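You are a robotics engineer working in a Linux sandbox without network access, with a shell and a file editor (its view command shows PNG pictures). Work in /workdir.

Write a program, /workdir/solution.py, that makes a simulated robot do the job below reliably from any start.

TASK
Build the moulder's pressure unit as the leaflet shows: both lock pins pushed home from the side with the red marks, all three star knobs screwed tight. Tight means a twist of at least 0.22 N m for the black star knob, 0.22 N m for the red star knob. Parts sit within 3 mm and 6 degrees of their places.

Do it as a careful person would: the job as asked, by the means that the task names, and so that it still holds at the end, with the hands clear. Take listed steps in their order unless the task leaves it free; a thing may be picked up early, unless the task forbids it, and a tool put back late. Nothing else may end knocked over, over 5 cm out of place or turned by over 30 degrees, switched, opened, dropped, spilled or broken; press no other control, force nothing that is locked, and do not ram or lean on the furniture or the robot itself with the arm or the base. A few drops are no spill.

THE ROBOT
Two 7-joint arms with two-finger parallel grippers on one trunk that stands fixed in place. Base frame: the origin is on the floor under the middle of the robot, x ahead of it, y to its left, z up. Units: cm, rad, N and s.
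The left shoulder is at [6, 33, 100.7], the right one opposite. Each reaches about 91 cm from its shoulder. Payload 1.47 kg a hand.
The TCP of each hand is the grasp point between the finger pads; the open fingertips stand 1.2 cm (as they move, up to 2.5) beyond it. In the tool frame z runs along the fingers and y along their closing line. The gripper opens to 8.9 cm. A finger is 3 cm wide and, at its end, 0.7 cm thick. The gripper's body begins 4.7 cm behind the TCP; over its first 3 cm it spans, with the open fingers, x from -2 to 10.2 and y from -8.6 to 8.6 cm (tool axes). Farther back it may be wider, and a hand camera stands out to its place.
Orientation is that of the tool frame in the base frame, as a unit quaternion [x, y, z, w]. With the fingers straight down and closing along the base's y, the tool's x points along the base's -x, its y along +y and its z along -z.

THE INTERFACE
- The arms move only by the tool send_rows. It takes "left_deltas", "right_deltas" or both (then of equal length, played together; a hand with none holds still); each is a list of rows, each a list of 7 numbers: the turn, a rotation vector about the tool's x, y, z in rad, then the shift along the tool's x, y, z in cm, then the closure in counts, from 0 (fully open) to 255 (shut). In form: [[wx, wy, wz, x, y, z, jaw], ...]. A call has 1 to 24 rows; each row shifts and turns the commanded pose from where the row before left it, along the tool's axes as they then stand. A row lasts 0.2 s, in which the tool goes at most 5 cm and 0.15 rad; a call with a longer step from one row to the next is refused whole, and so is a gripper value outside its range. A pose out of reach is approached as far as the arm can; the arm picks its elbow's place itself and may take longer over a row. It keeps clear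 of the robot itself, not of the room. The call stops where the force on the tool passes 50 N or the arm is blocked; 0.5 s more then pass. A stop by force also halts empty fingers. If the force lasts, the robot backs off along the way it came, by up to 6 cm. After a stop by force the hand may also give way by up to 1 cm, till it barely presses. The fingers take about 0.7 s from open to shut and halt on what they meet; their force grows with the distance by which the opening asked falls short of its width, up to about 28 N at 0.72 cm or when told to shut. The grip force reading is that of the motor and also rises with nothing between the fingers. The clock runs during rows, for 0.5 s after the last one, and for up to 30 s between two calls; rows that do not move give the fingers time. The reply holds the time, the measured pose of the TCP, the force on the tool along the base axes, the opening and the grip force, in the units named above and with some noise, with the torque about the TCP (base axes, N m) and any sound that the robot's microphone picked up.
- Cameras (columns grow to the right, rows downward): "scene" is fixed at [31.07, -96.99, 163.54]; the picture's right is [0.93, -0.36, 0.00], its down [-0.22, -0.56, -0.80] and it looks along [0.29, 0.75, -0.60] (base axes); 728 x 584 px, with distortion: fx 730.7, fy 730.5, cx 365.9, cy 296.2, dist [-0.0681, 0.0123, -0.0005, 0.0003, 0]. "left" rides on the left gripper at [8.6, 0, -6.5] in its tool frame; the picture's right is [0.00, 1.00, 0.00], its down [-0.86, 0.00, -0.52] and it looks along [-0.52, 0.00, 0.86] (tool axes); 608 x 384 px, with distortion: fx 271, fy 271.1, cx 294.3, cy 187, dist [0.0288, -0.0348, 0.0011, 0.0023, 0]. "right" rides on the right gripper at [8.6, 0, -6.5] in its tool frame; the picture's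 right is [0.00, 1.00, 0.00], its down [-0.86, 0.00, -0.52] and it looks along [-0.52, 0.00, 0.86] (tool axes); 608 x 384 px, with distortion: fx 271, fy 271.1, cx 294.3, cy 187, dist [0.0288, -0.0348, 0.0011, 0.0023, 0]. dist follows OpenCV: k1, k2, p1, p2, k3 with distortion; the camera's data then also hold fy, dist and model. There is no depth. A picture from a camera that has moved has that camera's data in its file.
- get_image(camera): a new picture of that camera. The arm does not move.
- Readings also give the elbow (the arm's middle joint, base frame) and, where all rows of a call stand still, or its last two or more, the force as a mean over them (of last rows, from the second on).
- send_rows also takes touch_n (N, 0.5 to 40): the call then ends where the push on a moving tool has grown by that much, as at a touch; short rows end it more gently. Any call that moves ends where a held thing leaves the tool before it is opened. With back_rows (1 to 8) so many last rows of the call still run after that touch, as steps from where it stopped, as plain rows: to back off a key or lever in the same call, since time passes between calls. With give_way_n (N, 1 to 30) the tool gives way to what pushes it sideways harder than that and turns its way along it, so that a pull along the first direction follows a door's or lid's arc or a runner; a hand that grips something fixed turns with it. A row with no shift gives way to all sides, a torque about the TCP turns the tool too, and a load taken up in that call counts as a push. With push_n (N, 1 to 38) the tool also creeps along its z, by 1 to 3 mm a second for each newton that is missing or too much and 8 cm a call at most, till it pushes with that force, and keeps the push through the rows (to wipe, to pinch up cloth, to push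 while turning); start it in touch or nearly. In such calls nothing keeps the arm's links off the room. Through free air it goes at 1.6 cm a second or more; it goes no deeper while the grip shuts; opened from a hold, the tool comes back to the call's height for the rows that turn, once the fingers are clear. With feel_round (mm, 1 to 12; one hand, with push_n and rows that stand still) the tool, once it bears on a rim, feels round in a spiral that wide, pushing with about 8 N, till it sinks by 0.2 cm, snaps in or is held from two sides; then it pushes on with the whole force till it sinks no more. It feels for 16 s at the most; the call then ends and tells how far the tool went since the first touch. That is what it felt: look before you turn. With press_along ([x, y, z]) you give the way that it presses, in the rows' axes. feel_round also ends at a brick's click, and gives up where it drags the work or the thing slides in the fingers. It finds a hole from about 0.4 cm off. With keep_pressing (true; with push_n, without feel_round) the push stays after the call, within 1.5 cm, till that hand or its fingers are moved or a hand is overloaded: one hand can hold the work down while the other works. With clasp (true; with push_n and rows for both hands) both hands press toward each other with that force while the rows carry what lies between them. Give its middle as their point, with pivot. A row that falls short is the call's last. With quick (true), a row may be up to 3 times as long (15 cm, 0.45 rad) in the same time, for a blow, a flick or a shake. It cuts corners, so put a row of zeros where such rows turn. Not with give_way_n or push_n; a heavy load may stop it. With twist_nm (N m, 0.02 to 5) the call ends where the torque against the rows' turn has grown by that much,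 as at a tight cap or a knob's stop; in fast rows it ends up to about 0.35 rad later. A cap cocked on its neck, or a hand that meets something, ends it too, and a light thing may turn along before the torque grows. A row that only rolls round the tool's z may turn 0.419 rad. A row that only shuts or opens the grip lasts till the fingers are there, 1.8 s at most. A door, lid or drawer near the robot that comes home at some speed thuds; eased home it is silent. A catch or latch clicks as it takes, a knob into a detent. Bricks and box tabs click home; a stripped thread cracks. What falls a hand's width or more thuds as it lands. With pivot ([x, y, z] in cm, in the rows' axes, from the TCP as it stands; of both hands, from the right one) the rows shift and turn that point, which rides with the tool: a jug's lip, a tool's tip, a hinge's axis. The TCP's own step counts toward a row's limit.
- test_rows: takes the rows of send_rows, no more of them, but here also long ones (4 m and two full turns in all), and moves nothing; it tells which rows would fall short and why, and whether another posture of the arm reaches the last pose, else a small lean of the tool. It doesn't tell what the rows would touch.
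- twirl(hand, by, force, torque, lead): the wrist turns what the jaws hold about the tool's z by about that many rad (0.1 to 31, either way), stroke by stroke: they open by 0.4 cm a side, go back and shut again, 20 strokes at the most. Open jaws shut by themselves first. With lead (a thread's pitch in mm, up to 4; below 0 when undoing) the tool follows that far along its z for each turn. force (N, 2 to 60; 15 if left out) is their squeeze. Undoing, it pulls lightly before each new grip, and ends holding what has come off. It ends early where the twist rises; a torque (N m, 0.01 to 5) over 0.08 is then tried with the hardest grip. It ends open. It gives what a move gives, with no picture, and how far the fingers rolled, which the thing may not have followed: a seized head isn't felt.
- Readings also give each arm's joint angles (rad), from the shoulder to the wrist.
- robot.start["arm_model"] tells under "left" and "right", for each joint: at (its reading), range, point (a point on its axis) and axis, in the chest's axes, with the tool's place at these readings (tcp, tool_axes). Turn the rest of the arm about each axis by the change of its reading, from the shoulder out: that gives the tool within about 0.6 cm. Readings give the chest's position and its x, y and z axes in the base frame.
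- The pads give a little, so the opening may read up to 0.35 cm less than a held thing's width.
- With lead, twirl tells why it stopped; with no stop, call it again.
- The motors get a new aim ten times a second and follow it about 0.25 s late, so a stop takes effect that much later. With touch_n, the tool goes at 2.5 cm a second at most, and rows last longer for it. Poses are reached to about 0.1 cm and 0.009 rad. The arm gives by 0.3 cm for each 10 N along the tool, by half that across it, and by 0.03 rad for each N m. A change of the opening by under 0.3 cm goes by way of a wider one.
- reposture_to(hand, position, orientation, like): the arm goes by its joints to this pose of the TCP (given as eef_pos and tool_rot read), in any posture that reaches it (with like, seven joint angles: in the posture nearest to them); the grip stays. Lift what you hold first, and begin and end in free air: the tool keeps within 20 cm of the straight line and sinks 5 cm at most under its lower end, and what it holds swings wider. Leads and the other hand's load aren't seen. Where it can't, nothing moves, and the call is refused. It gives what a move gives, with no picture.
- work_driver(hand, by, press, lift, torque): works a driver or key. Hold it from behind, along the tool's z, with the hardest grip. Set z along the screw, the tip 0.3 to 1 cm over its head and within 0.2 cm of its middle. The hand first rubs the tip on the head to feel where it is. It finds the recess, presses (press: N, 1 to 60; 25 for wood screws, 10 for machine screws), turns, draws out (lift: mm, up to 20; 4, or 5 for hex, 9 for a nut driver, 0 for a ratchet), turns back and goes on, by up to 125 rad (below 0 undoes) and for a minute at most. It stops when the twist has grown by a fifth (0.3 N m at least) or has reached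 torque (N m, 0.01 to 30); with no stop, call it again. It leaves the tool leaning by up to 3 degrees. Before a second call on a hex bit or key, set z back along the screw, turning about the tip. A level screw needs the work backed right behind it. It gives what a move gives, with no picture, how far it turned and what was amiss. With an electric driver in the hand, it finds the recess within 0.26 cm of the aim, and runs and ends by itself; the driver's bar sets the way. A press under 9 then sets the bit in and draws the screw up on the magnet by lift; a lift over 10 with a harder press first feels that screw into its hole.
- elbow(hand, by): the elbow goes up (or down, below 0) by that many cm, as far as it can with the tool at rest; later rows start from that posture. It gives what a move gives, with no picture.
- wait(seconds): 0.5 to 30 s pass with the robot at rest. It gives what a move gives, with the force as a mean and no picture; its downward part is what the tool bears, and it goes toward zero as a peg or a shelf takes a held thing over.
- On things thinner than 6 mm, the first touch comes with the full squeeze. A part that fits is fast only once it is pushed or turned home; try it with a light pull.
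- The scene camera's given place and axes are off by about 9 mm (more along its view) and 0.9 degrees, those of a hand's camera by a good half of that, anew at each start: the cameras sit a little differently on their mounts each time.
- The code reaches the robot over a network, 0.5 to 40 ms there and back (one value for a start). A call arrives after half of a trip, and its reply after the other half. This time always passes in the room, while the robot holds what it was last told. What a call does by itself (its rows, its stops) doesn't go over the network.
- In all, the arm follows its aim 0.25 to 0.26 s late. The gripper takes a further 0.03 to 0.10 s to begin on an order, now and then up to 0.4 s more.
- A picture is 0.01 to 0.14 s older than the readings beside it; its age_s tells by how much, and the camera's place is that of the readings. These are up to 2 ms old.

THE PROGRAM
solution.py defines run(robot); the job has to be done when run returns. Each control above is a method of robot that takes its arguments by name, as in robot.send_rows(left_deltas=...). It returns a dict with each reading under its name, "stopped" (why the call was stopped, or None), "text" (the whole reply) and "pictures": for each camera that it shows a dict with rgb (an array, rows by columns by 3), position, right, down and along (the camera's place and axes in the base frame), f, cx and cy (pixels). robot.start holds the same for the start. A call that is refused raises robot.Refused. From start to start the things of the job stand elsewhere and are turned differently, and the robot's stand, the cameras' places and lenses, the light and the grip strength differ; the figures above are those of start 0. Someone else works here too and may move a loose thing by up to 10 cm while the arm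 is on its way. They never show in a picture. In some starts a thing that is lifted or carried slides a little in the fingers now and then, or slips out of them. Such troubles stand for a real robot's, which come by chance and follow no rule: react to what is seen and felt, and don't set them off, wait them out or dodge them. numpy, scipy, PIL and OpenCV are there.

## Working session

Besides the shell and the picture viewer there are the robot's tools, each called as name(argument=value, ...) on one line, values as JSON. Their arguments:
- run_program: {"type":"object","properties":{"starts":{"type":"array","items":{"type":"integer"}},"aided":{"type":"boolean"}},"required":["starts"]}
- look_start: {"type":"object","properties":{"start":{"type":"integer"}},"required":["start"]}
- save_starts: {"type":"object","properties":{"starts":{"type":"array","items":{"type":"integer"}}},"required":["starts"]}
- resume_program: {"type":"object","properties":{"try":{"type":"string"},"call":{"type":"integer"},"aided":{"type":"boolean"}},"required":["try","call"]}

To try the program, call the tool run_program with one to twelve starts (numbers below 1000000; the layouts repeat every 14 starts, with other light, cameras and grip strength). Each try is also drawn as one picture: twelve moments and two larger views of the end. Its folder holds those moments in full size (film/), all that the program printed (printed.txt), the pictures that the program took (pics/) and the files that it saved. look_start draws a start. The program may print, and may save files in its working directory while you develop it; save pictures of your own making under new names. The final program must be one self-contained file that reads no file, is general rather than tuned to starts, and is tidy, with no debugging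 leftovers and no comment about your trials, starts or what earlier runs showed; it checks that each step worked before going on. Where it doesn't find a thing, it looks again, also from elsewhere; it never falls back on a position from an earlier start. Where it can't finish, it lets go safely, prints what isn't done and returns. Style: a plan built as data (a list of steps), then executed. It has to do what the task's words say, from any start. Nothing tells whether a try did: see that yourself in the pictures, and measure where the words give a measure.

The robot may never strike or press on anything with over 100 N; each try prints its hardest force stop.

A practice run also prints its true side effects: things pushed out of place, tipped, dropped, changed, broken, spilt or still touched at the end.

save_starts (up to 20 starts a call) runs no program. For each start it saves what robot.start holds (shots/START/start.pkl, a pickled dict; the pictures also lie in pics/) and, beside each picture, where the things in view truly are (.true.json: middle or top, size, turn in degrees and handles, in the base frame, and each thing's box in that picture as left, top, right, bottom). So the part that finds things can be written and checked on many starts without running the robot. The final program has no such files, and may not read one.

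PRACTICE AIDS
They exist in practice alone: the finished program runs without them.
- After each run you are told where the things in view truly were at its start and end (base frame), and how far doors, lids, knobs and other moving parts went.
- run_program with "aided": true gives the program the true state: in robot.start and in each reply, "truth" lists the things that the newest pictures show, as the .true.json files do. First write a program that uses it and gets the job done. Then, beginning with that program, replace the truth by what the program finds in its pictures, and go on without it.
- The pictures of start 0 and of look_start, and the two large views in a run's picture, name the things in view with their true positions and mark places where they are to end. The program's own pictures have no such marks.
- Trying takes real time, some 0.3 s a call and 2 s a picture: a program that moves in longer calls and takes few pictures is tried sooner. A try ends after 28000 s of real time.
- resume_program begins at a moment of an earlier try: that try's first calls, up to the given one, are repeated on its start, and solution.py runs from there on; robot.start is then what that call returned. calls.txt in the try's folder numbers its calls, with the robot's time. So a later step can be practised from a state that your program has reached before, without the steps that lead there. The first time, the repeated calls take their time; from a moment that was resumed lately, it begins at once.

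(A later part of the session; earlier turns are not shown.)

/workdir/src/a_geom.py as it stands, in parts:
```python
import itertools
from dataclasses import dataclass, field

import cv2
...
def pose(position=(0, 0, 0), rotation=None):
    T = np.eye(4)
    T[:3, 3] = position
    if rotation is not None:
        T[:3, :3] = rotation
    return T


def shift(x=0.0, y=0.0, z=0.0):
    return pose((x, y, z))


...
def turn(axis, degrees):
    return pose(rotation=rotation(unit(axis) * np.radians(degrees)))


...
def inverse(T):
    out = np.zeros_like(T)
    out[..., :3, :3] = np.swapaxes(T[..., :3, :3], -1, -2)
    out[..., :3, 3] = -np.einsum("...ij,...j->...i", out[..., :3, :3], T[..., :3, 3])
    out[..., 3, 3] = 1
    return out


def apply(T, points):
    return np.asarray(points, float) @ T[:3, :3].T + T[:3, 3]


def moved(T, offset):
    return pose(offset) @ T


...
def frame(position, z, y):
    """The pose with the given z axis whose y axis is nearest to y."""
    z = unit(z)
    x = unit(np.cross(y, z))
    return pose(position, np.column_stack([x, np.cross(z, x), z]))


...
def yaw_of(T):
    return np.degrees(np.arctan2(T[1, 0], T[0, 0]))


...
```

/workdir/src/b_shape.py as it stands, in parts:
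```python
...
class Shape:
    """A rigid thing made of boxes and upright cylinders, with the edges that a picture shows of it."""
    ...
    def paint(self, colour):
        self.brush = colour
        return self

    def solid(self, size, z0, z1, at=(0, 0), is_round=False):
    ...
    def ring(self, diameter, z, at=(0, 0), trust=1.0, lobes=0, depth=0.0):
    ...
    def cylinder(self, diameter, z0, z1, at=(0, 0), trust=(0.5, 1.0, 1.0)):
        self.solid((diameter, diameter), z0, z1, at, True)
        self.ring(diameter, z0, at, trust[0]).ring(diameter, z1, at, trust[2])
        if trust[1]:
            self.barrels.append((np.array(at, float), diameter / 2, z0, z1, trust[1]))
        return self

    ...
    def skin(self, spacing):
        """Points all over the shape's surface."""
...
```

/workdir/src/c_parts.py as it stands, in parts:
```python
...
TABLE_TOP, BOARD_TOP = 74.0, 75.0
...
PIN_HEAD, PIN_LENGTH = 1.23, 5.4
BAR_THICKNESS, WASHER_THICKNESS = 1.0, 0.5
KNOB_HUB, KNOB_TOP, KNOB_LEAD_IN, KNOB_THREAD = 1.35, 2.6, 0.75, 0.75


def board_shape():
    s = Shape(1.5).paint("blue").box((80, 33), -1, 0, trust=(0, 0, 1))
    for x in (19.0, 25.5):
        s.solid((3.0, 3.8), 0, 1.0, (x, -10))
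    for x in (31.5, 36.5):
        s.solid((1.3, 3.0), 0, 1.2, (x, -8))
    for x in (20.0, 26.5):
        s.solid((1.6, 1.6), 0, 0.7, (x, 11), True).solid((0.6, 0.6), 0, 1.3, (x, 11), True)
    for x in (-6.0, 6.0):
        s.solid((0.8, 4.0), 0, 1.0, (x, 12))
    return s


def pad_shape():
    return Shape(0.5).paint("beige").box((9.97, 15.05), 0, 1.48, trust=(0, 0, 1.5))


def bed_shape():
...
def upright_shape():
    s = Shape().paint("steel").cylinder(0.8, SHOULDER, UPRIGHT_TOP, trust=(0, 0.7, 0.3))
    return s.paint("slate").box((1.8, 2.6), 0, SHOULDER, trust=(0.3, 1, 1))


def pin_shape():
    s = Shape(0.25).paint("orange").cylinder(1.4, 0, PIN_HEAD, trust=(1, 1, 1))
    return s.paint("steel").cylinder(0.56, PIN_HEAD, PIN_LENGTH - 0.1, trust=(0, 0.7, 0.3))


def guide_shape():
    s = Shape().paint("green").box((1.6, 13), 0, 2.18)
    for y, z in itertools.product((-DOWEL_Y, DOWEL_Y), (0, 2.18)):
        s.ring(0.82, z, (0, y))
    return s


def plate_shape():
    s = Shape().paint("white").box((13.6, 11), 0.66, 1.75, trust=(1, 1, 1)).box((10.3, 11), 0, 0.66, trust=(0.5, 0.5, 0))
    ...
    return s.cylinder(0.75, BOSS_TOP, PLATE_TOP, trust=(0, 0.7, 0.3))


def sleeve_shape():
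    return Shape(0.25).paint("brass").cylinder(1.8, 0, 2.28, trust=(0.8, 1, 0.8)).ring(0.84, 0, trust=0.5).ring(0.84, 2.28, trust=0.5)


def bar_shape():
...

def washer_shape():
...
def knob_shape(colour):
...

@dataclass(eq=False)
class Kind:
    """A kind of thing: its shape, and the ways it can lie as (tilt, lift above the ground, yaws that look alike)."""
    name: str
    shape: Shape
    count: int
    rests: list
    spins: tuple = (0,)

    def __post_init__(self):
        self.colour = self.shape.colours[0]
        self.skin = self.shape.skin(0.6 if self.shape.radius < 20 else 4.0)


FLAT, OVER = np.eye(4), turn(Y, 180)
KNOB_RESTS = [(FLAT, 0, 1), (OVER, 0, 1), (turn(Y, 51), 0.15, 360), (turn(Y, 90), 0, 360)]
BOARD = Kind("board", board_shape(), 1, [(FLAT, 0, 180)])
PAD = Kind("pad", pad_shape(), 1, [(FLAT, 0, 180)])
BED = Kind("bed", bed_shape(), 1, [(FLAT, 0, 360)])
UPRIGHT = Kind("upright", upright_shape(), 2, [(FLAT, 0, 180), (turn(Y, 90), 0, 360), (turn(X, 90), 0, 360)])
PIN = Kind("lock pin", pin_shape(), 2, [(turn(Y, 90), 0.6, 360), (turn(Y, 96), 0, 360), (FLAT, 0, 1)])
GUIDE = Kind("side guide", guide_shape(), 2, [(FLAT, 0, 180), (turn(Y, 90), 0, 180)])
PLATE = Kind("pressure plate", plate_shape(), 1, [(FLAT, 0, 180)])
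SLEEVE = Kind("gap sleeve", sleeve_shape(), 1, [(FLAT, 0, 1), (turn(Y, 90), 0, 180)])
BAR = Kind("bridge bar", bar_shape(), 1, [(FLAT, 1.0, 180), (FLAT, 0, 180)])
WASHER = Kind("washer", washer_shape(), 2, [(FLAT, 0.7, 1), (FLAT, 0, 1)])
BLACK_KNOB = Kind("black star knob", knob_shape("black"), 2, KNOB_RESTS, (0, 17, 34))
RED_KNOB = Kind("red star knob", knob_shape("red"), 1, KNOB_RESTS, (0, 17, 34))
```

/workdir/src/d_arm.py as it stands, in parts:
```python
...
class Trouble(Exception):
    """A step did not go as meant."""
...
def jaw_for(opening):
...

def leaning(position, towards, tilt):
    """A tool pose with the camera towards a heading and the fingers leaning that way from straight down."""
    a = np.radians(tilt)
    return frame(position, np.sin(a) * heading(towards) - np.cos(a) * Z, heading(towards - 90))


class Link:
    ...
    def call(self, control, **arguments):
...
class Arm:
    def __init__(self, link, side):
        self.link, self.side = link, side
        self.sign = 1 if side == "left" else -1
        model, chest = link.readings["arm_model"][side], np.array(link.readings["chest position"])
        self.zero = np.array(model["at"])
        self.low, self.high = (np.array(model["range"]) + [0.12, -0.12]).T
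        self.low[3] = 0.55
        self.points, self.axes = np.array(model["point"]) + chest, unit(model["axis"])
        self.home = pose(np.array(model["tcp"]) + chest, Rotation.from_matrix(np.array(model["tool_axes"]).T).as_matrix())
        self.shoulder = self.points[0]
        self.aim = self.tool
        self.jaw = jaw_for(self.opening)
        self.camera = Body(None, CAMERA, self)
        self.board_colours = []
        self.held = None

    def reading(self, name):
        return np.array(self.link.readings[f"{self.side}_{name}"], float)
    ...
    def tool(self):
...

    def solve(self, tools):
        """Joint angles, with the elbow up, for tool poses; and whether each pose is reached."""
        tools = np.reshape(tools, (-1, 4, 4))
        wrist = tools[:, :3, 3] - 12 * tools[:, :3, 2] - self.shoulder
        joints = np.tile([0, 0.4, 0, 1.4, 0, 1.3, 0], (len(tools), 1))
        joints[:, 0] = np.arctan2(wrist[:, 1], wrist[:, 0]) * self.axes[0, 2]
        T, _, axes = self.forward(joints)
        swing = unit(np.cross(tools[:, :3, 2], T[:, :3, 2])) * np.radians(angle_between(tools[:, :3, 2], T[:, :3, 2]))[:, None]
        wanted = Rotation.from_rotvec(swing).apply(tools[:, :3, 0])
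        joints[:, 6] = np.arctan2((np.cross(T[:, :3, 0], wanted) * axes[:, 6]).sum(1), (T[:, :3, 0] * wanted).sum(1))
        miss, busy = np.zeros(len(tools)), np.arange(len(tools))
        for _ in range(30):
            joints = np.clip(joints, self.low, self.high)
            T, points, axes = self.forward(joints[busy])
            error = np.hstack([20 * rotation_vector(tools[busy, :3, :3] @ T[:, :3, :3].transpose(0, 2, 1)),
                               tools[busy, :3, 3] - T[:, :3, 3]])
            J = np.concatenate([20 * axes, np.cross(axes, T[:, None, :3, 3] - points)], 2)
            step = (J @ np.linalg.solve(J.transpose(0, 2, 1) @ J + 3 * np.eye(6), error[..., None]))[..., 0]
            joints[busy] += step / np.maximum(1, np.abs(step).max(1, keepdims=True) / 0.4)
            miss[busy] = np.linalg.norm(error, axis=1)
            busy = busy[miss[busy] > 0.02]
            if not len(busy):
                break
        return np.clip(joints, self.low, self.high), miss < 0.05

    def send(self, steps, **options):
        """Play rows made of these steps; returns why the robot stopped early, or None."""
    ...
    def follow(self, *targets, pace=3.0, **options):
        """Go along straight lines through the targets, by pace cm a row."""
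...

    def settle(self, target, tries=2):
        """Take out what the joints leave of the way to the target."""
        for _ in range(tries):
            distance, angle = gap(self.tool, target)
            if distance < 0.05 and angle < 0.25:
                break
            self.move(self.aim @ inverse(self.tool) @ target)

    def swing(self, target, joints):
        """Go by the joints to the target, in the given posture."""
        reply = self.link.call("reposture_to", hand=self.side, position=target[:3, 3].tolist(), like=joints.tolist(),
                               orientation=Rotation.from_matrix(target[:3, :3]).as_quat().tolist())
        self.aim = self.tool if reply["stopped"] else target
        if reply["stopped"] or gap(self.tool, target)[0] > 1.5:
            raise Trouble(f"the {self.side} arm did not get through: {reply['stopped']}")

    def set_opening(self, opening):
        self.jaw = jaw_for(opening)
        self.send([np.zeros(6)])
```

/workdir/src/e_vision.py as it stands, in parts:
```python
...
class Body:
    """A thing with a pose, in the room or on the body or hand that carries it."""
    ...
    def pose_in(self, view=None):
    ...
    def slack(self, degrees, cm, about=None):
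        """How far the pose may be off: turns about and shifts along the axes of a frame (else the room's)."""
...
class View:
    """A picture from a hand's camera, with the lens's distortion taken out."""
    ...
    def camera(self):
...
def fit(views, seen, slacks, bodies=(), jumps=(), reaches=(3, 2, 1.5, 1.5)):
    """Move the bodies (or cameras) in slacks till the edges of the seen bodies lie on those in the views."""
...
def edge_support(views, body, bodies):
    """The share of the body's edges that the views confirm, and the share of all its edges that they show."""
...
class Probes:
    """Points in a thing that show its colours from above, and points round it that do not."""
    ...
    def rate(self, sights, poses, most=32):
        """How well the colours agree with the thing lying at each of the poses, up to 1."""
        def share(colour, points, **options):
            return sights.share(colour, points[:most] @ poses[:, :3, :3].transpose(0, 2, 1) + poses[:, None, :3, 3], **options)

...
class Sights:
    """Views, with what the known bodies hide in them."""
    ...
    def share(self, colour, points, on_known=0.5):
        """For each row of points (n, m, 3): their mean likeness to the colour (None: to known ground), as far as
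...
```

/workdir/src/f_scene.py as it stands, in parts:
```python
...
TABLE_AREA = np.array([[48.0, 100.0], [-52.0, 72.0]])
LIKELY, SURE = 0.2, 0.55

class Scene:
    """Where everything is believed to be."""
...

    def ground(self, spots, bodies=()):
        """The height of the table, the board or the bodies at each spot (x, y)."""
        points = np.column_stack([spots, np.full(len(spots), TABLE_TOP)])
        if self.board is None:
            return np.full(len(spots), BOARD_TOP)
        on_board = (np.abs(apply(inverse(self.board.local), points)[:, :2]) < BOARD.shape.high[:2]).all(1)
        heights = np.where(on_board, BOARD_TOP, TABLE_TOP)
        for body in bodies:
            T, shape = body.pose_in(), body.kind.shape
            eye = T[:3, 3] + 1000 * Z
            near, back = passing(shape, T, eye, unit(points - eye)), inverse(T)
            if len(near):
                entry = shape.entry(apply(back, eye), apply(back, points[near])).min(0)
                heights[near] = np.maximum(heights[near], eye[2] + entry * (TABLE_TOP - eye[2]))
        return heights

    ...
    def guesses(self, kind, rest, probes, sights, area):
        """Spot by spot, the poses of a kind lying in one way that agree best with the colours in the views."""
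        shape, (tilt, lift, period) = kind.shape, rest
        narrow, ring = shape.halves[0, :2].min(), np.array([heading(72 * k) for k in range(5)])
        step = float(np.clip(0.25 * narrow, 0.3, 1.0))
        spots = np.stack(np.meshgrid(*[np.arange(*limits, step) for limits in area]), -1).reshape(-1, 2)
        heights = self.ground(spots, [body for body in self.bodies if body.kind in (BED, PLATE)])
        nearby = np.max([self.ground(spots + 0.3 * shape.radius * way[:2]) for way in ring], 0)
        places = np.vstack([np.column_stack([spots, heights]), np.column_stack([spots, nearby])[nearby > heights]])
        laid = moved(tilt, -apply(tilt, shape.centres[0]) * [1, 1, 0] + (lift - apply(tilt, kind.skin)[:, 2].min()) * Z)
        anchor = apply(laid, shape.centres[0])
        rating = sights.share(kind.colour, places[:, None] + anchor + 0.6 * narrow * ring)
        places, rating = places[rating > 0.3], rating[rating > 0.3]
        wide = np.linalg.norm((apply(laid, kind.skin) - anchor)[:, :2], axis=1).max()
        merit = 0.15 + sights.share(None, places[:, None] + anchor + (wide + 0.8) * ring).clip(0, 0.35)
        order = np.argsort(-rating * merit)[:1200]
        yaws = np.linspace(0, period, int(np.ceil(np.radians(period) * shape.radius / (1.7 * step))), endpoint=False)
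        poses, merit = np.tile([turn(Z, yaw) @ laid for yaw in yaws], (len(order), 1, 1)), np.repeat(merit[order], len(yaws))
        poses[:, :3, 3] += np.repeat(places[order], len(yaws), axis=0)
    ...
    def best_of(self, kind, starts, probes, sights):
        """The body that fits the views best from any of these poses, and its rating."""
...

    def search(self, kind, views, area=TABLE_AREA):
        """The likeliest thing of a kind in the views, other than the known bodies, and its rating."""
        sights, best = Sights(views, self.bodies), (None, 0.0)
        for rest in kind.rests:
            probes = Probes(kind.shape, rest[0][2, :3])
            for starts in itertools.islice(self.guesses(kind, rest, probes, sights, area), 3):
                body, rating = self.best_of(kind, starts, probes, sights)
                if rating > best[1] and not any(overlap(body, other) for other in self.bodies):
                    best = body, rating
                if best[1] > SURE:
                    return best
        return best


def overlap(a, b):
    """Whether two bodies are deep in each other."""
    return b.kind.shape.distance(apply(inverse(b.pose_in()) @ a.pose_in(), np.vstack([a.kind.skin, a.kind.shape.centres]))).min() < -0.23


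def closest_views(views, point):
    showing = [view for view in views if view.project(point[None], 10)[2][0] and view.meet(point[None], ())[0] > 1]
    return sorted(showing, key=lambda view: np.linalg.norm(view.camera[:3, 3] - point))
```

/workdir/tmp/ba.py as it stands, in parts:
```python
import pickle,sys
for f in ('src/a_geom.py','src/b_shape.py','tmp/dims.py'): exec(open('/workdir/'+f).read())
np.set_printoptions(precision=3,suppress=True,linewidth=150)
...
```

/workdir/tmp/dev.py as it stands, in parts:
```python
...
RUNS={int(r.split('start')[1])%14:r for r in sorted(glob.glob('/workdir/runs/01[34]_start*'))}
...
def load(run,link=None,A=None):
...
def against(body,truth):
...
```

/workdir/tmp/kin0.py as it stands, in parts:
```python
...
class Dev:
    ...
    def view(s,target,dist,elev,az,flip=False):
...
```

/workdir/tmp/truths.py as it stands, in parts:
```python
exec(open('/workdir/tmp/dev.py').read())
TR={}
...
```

```bash
cd /workdir && python - <<'EOF'
import re
p='src/a_geom.py'; s=open(p).read()
s=s.replace("import itertools\nfrom dataclasses import dataclass, field\n","import functools\nimport itertools\nfrom dataclasses import dataclass, field\n")
s=s.replace('''def moved(T, offset):''','''def apply_each(poses, points):
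    return points @ poses[:, :3, :3].transpose(0, 2, 1) + poses[:, None, :3, 3]


def moved(T, offset):''')
open(p,'w').write(s)

p='src/c_parts.py'; s=open(p).read()
i=s.index('@dataclass(eq=False)\nclass Kind')
s=s[:i]+'''@dataclass(eq=False)
class Kind:
    """A kind of thing.

    rests: the ways it can lie, the handiest first, as (tilt, lift above the ground, yaws till it looks alike).
    alike: the turns after which it serves the same. holders: its poses in the board's holders.
    spins: turns about its axis to try when its edges are matched.
    """
    name: str
    shape: Shape
    count: int
    rests: list
    alike: np.ndarray
    holders: tuple = ()
    spins: tuple = (0,)

    def __post_init__(self):
        self.colour = self.shape.colours[0]
        self.skin = self.shape.skin(0.6 if self.shape.radius < 20 else 4.0)
        self.round = len(self.alike) > 4

    def lying(self, rest):
        """Its pose at rest on the ground, over the origin."""
        tilt, lift, _ = rest
        return moved(tilt, -apply(tilt, self.shape.centres[0]) * [1, 1, 0] + (lift - apply(tilt, self.skin)[:, 2].min()) * Z)


def turns(count):
    return np.array([turn(Z, 360 * k / count) for k in range(count)])


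FLAT, OVER = np.eye(4), turn(Y, 180)
KNOB_RESTS = [(FLAT, 0, 1), (turn(Y, 51), 0.15, 360), (turn(Y, 90), 0, 360), (OVER, 0, 1)]
BOARD = Kind("board", board_shape(), 1, [(FLAT, 0, 180)], turns(1))
PAD = Kind("pad", pad_shape(), 1, [(FLAT, 0, 180)], turns(2))
BED = Kind("bed", bed_shape(), 1, [(FLAT, 0, 360)], turns(1))
UPRIGHT = Kind("upright", upright_shape(), 2, [(FLAT, 0, 180), (turn(Y, 90), 0, 360), (turn(X, 90), 0, 360)], turns(2),
               tuple(shift(*spot) for spot in UPRIGHT_STANDS))
PIN = Kind("lock pin", pin_shape(), 2, [(turn(Y, 96), 0, 360), (FLAT, 0, 1)], turns(24),
           tuple(shift(x, y - 3.27, 1.3) @ turn(X, -90) for x, y in PIN_CRADLES))
GUIDE = Kind("side guide", guide_shape(), 2, [(FLAT, 0, 180), (turn(Y, 90), 0, 180)], turns(2))
PLATE = Kind("pressure plate", plate_shape(), 1, [(FLAT, 0, 180)], turns(2))
SLEEVE = Kind("gap sleeve", sleeve_shape(), 1, [(FLAT, 0, 1), (turn(Y, 90), 0, 180)],
              np.vstack([turns(24), turns(24) @ shift(z=SLEEVE_LENGTH) @ OVER]))
BAR = Kind("bridge bar", bar_shape(), 1, [(FLAT, 0, 180)], turns(2), (shift(0, 12, 1.0),))
WASHER = Kind("washer", washer_shape(), 2, [(FLAT, 0, 1)], turns(24), tuple(shift(*spot, 0.7) for spot in WASHER_PEGS))
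BLACK_KNOB = Kind("black star knob", knob_shape("black"), 2, KNOB_RESTS, turns(24), spins=(0, 17, 34))
RED_KNOB = Kind("red star knob", knob_shape("red"), 1, KNOB_RESTS, turns(24), spins=(0, 17, 34))
PARTS = (PLATE, BAR, GUIDE, UPRIGHT, PIN, RED_KNOB, BLACK_KNOB, WASHER, SLEEVE)


@dataclass(eq=False)
class Seat:
    """A place for a kind of part on a host: it goes in by depth along a way, and is let go so far short of home."""
    kind: Kind
    host: Kind
    home: np.ndarray
    depth: float
    short: float = 0.0
    way: np.ndarray = field(default_factory=lambda: -Z)
    yaws: int = 1

    def __post_init__(self):
        turned = pose(self.home[:3, 3]) @ turns(self.yaws) @ pose(rotation=self.home[:3, :3])
        self.homes = (turned[:, None] @ self.kind.alike).reshape(-1, 4, 4)
'''
s=s.replace("BAR_THICKNESS, WASHER_THICKNESS = 1.0, 0.5","SLEEVE_LENGTH, BAR_THICKNESS, WASHER_THICKNESS = 2.28, 1.0, 0.5")
s=s.replace("KNOB_HUB, KNOB_TOP, KNOB_LEAD_IN, KNOB_THREAD = 1.35, 2.6, 0.75, 0.75\n","KNOB_HUB, KNOB_TOP, KNOB_LEAD_IN, KNOB_THREAD, PITCH = 1.35, 2.6, 0.75, 0.75, 0.125\nUPRIGHT_STANDS, PIN_CRADLES, WASHER_PEGS = ((19, -10), (25.5, -10)), ((31.5, -8), (36.5, -8)), ((20, 11), (26.5, 11))\n")
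s=s.replace('''    for x in (19.0, 25.5):
        s.solid((3.0, 3.8), 0, 1.0, (x, -10))
    for x in (31.5, 36.5):
        s.solid((1.3, 3.0), 0, 1.2, (x, -8))
    for x in (20.0, 26.5):
        s.solid((1.6, 1.6), 0, 0.7, (x, 11), True).solid((0.6, 0.6), 0, 1.3, (x, 11), True)
''','''    for spot in UPRIGHT_STANDS:
        s.solid((3.0, 3.8), 0, 1.0, spot)
    for spot in PIN_CRADLES:
        s.solid((1.3, 3.0), 0, 1.2, spot)
    for spot in WASHER_PEGS:
        s.solid((1.6, 1.6), 0, 0.7, spot, True).solid((0.6, 0.6), 0, 1.3, spot, True)
''')
s=s.replace('''    return Shape(0.25).paint("brass").cylinder(1.8, 0, 2.28, trust=(0.8, 1, 0.8)).ring(0.84, 0, trust=0.5).ring(0.84, 2.28, trust=0.5)''','''    s = Shape(0.25).paint("brass").cylinder(1.8, 0, SLEEVE_LENGTH, trust=(0.8, 1, 0.8))
    return s.ring(0.84, 0, trust=0.5).ring(0.84, SLEEVE_LENGTH, trust=0.5)''')
open(p,'w').write(s)

p='src/e_vision.py'; s=open(p).read()
s=s.replace("points[:most] @ poses[:, :3, :3].transpose(0, 2, 1) + poses[:, None, :3, 3]","apply_each(poses, points[:most])")
open(p,'w').write(s)

p='src/d_arm.py'; s=open(p).read()
s=s.replace('''    def solve(self, tools):
        """Joint angles, with the elbow up, for tool poses; and whether each pose is reached."""
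        tools = np.reshape(tools, (-1, 4, 4))
        wrist''','''    def elbow_up(self, tools):
        """Rough joint angles for tool poses."""
        wrist''')
s=s.replace('''(T[:, :3, 0] * wanted).sum(1))
        miss''','''(T[:, :3, 0] * wanted).sum(1))
        return joints

    def solve(self, tools, like=None):
        """Joint angles for tool poses, like the given ones or with the elbow up; and whether each pose is reached."""
        tools = np.reshape(tools, (-1, 4, 4))
        joints = self.elbow_up(tools) if like is None else np.tile(like, (len(tools), 1))
        miss''')
i=s.index('    def settle('); j=s.index('    def swing(')
s=s[:i]+'''    def creep(self, *targets, pace=0.5, touch=6.0):
        """Go gently through the targets, making up for the joints' lag; returns whether the hand met something."""
        lag = self.aim @ inverse(self.tool)
        return self.follow(*[lag @ target for target in targets], pace=pace, touch_n=touch) is not None

    def press(self, way, force, **options):
        """Push along a way in the room with a force."""
        self.send([np.zeros(6)] * 3, push_n=force, press_along=(way @ self.tool[:3, :3]).tolist(), **options)
        self.aim = self.tool

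    def roll(self, angle, pace, advance=0.0, **options):
        """Turn about the tool's z and advance along it; returns why the robot stopped early, or None."""
        count = int(np.ceil(abs(angle) / pace))
        return self.send([np.array([0, 0, angle, 0, 0, advance]) / count] * count, **options)

'''+s[j:]
s=s.replace('''        self.jaw = jaw_for(opening)
        self.send([np.zeros(6)])
''','''        if self.jaw != jaw_for(opening):
            self.jaw = jaw_for(opening)
            self.send([np.zeros(6)])

    def look(self):
        self.link.call("wait", seconds=0.5)
        return View(self.link.call("get_image", camera=self.side)["pictures"][self.side], self)
''')
s=s.replace('''        self.held = None

''','''        self.held, self.held_width = None, 0.0
        self.rest = leaning((42, 44 * self.sign, 104), 0, 10)

''',1)
s=s.replace('''def leaning(''','''def housing_shape():
    """The gripper's body with its camera, and the wrist, in the tool's frame."""
    s = Shape().solid((4.0, 10.2), -7.7, -4.7).solid((7.4, 10.2), -11, -7.7).solid((2.3, 3.8), -13.6, -9.4, (-4.55, 0))
    s.solid((3.9, 6.0), -10, -4.7, (8.45, 0)).solid((4.0, 3.0), -13, -8.5, (5.5, 0))
    return s.solid((9, 9), -24, -11, is_round=True).solid((13, 13), -36, -24, is_round=True)


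def leaning(''')
open(p,'w').write(s)

p='src/f_scene.py'; s=open(p).read()
s=s.replace("LIKELY, SURE = 0.2, 0.55","LIKELY, SURE = 0.3, 0.55")
s=s.replace('''    def ground(self''','''    def one(self, kind):
        return self.board if kind is BOARD else next(body for body in self.bodies if body.kind is kind)

    def loose(self, kind):
        return [body for body in self.bodies if body.kind is kind and body.parent is None]

    def distance(self, points, skip=None):
        """How far points are from the table and what is on it; exact up to a few centimetres."""
        flat = points.reshape(-1, 3)
        nearest = flat[:, 2] - TABLE_TOP
        low = np.flatnonzero(nearest < 19)
        for body in filter(None, [self.board, *self.bodies]):
            if body is not skip and not isinstance(body.parent, Arm):
                shape, local = body.kind.shape, apply(inverse(body.pose_in()), flat[low])
                near = ((local > shape.low - 4) & (local < shape.high + 4)).all(1)
                nearest[low[near]] = np.minimum(nearest[low[near]], shape.distance(local[near]))
        return nearest.reshape(points.shape[:-1])

    def behind_board(self, points):
        """How deep points are in the space where the leaflet leans."""
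        x, y, z = np.moveaxis(points if self.board is None else apply(inverse(self.board.local), points), -1, 0)
        return np.zeros_like(x) if self.board is None else np.maximum(0, np.minimum(y - 17.5 - 0.47 * (z + 1), 28 - np.abs(x)))

    def ground(self''')
s=s.replace('''        shape, (tilt, lift, period) = kind.shape, rest
''','''        shape, laid, period = kind.shape, kind.lying(rest), rest[2]
''')
s=s.replace('''        laid = moved(tilt, -apply(tilt, shape.centres[0]) * [1, 1, 0] + (lift - apply(tilt, kind.skin)[:, 2].min()) * Z)
''','')
s=s.replace('''        sights, best = Sights(views, self.bodies), (None, 0.0)
        for rest in kind.rests:
            probes = Probes(kind.shape, rest[0][2, :3])
            for starts in itertools.islice(self.guesses(kind, rest, probes, sights, area), 3):
                body, rating = self.best_of(kind, starts, probes, sights)
                if rating > best[1] and not any(overlap(body, other) for other in self.bodies):
                    best = body, rating
                if best[1] > SURE:
                    return best
        return best
''','''        sights, best = Sights(views, self.bodies), (None, 0.0)

        def leads():
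            for T in expected:
                yield [T], Probes(kind.shape, T[2, :3]), 0.1
            for rest in kind.rests:
                probes = Probes(kind.shape, rest[0][2, :3])
                for starts in itertools.islice(self.guesses(kind, rest, probes, sights, area), 3):
                    yield starts, probes, 0.0

        for starts, probes, bonus in leads():
            body, rating = self.best_of(kind, starts, probes, sights)
            if rating + bonus > best[1] and not any(overlap(body, other) for other in self.bodies):
                best = body, rating + bonus
            if best[1] > SURE:
                break
        return best

    def find_board(self, views):
        spots = np.stack(np.meshgrid(*[np.arange(*limits, 0.5) for limits in TABLE_AREA], [BOARD_TOP]), -1)[:, :, 0]
        blue = ndimage.binary_opening(Sights(views, ()).share("blue", spots.reshape(-1, 1, 3)).reshape(spots.shape[:2]) > 0.5, iterations=2)
        if blue.sum() < 2000:
            raise Trouble("the board is not in sight")
        centre, size, yaw = cv2.minAreaRect(spots[blue][:, :2].astype(np.float32))
        yaw = (yaw + 90 * (size[0] < size[1])) % 180 - 180
        self.board = Body(BOARD, shift(*centre, BOARD_TOP) @ turn(Z, yaw))
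        fit(views, [self.board], {self.board: self.board.slack([0, 0, 2], [1, 1, 0])}, self.bodies, (12,), (5, 3, 2, 2))

    def find_pad(self, views):
        """Roughly where the bed's pad is, by its colour alone."""
        probes, sights = Probes(PAD.shape, Z), Sights(views, ())
        leads = [starts[0] for starts in itertools.islice(self.guesses(PAD, PAD.rests[0], probes, sights, TABLE_AREA), 3)]
        if not leads:
            raise Trouble("the bed is not in sight")
        return Body(PAD, leads[probes.rate(sights, np.array(leads)).argmax()])

    def calibrate(self, views, pad):
        """Find how the cameras sit on the hands, and the bed, from views of the bed."""
        views = [view for view in views if np.linalg.norm(view.camera[:3, 3] - pad.local[:3, 3]) < 42]

        def mounts():
            return {view.arm.camera: view.arm.camera.slack([0.7] * 3, [0.6] * 3) for view in views}

        fit(views, [pad], {**mounts(), pad: pad.slack([0, 0, 3], [1, 1, 0])}, reaches=(20, 14, 8, 5, 3))
        beds = pad.local @ PAD.alike
        bed = Body(BED, beds[Probes(BED.shape, Z).rate(Sights(views, ()), beds).argmax()])
        fit(views, [bed], {**mounts(), bed: bed.slack([0, 0, 3], [1, 1, 0.02])}, reaches=(3, 2, 1.5, 1.5, 1.5))
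        if min(edge_support([view for view in views if view.arm.camera is camera], bed, ())[0] for camera in mounts()) < 0.45:
            raise Trouble("the views of the bed do not agree")
        return bed

    def add_parts(self, views):
        for kind in PARTS:
            for number in range(kind.count):
                body, rating = self.search(kind, views, expected=[self.board.local @ T for T in kind.holders[number:number + 1]])
                if rating > LIKELY:
                    self.bodies.append(body)
''')
s=s.replace('''    def search(self, kind, views, area=TABLE_AREA):
        """The likeliest thing of a kind in the views, other than the known bodies, and its rating."""''','''    def search(self, kind, views, area=TABLE_AREA, expected=()):
        """The likeliest thing of a kind in the views, other than the known bodies, and its rating. The expected
        poses are tried first."""''')
open(p,'w').write(s)
EOF
cat > tmp/t10.py <<'EOF'
exec(open('/workdir/tmp/dev.py').read())
OUT={}
for L in eval(sys.argv[1]):
    A,V,truth=load(RUNS[L]); S=Scene(); T0=time.time()
    vs=[v for v in V if v.tag=='survey']
    pad=S.find_pad([v for v in vs if v.arm.side=='left']); t=[t for t in truth if 'bed' in t['name']][0]
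    o=f"pad {pad.local[:2,3]-t['centre'][:2]} {(yaw_of(pad.local)-t['yaw']+90)%180-90:.0f} "
    bv=[v for v in V if v.tag in('survey','bed')]
    bed=S.calibrate(bv,pad); S.bodies.append(bed)
    o+=f"bed {against(bed,truth)[0]} {(yaw_of(bed.local)-t['yaw']+180)%360-180:.1f} sup {[round(edge_support([v for v in bv if v.arm is a and np.linalg.norm(v.camera[:3,3]-pad.local[:3,3])<42],bed,())[0],2) for a in A.values()]} "
    S.find_board(vs); t=[t for t in truth if 'board' in t['name']][0]
    o+=f"board {S.board.local[:2,3]-t['centre'][:2]} {yaw_of(S.board.local):.1f} "
    rs=[]; old=S.search
    def search(*a,**k):
        b,r=old(*a,**k); rs.append(r); return b,r
    S.search=search; S.add_parts(vs); del S.search
    o+=f"n{len(S.bodies)} min {min(rs):.2f} "
    for b in S.bodies[1:]:
        e,tl,tt,yw=against(b,truth)
        if np.abs(e).max()>0.2 or abs(tl-tt)>2.5 or abs(yw)>1.5: o+=f"<{b.kind.name} e{e} t{tl:.0f}/{tt} y{yw:.1f}> "
    print(L,'%.0fs'%(time.time()-T0),o.replace('np.float64',''),flush=True)
    pickle.dump((S.board.local,[(b.kind.name,b.local) for b in S.bodies],{s:a.camera.local for s,a in A.items()}),open(f'/workdir/tmp/scene{L}.pkl','wb'))
EOF
export OMP_NUM_THREADS=1 OPENBLAS_NUM_THREADS=1; (python tmp/t10.py 'range(0,7)' > tmp/o1 2>&1 & python tmp/t10.py 'range(7,14)' > tmp/o2 2>&1; wait); cat tmp/o1 tmp/o2
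```

```text
0 19s pad [-1.  -0.4] 2 bed [-0.03  0.01 -0.01] 0.3 sup [(0.9), (0.91)] board [0.08 0.03] -90.0 n15 min 0.68 
1 19s pad [-0.4 -0.5] 5 bed [ 0.13  0.04 -0.02] 0.0 sup [(0.92), (0.93)] board [0.05 0.05] -90.0 n15 min 0.66 
2 38s pad [ 0.7 -0.5] 1 bed [ 0.12  0.01 -0.01] -0.0 sup [(0.92), (0.93)] board [0.01 0.08] -90.0 n15 min 0.53 
3 18s pad [ 0.5 -0.3] 0 bed [ 0.02 -0.1  -0.02] 0.2 sup [(0.89), (0.89)] board [0.03 0.03] -90.0 n15 min 0.73 
4 17s pad [-0.2 -1.3] 5 bed [ 0.12 -0.01 -0.02] -0.5 sup [(0.91), (0.91)] board [-0.02 -0.01] -90.1 n15 min 0.63 
5 18s pad [-0.5  0.3] 4 bed [ 0.    0.08 -0.01] 0.2 sup [(0.9), (0.86)] board [0.03 0.05] -90.0 n15 min 0.62 
6 20s pad [ 0.2 -0.1] 1 bed [0.13 0.04 0.  ] -0.3 sup [(0.94), (0.96)] board [0.02 0.16] -89.9 n15 min 0.58 <upright e[0.   0.04 0.02] t1/0 y-1.7> <red star knob e[0.24 0.09 0.04] t1/0 y0.0> 
7 34s pad [-0.1 -0.5] 5 bed [ 0.06 -0.05 -0.02] 0.5 sup [(0.92), (0.91)] board [-0.05 -0.01] -89.5 n15 min 0.58 <upright e[ 0.   -0.01  0.  ] t0/0 y1.7> 
8 34s pad [-0.1 -0.9] 5 bed [ 0.15  0.02 -0.02] -0.3 sup [(0.94), (0.94)] board [0.07 0.18] -90.5 n15 min 0.64 
9 17s pad [-0.4 -0.5] -5 bed [ 0.15 -0.   -0.03] 0.0 sup [(0.94), (0.93)] board [0.03 0.02] -90.0 n15 min 0.68 
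10 20s pad [-0.4  0.1] -4 bed [ 0.1   0.02 -0.02] -0.4 sup [(0.94), (0.92)] board [-0.03  0.13] -90.0 n15 min 0.59 <upright e[-0.02  0.03  0.04] t1/0 y-2.0> 
11 18s pad [ 0.4 -0.6] -1 bed [ 0.04 -0.11 -0.04] -0.3 sup [(0.85), (0.87)] board [0.01 0.14] -90.0 n15 min 0.71 
12 18s pad [ 0.3 -0.8] 6 bed [ 0.12  0.   -0.01] -0.0 sup [(0.94), (0.92)] board [0.01 0.09] -90.0 n15 min 0.58 
13 15s pad [-0.4 -0.5] 5 bed [ 0.12  0.   -0.03] 0.0 sup [(0.93), (0.92)] board [-0.01  0.02] -90.0 n15 min 0.71 
```

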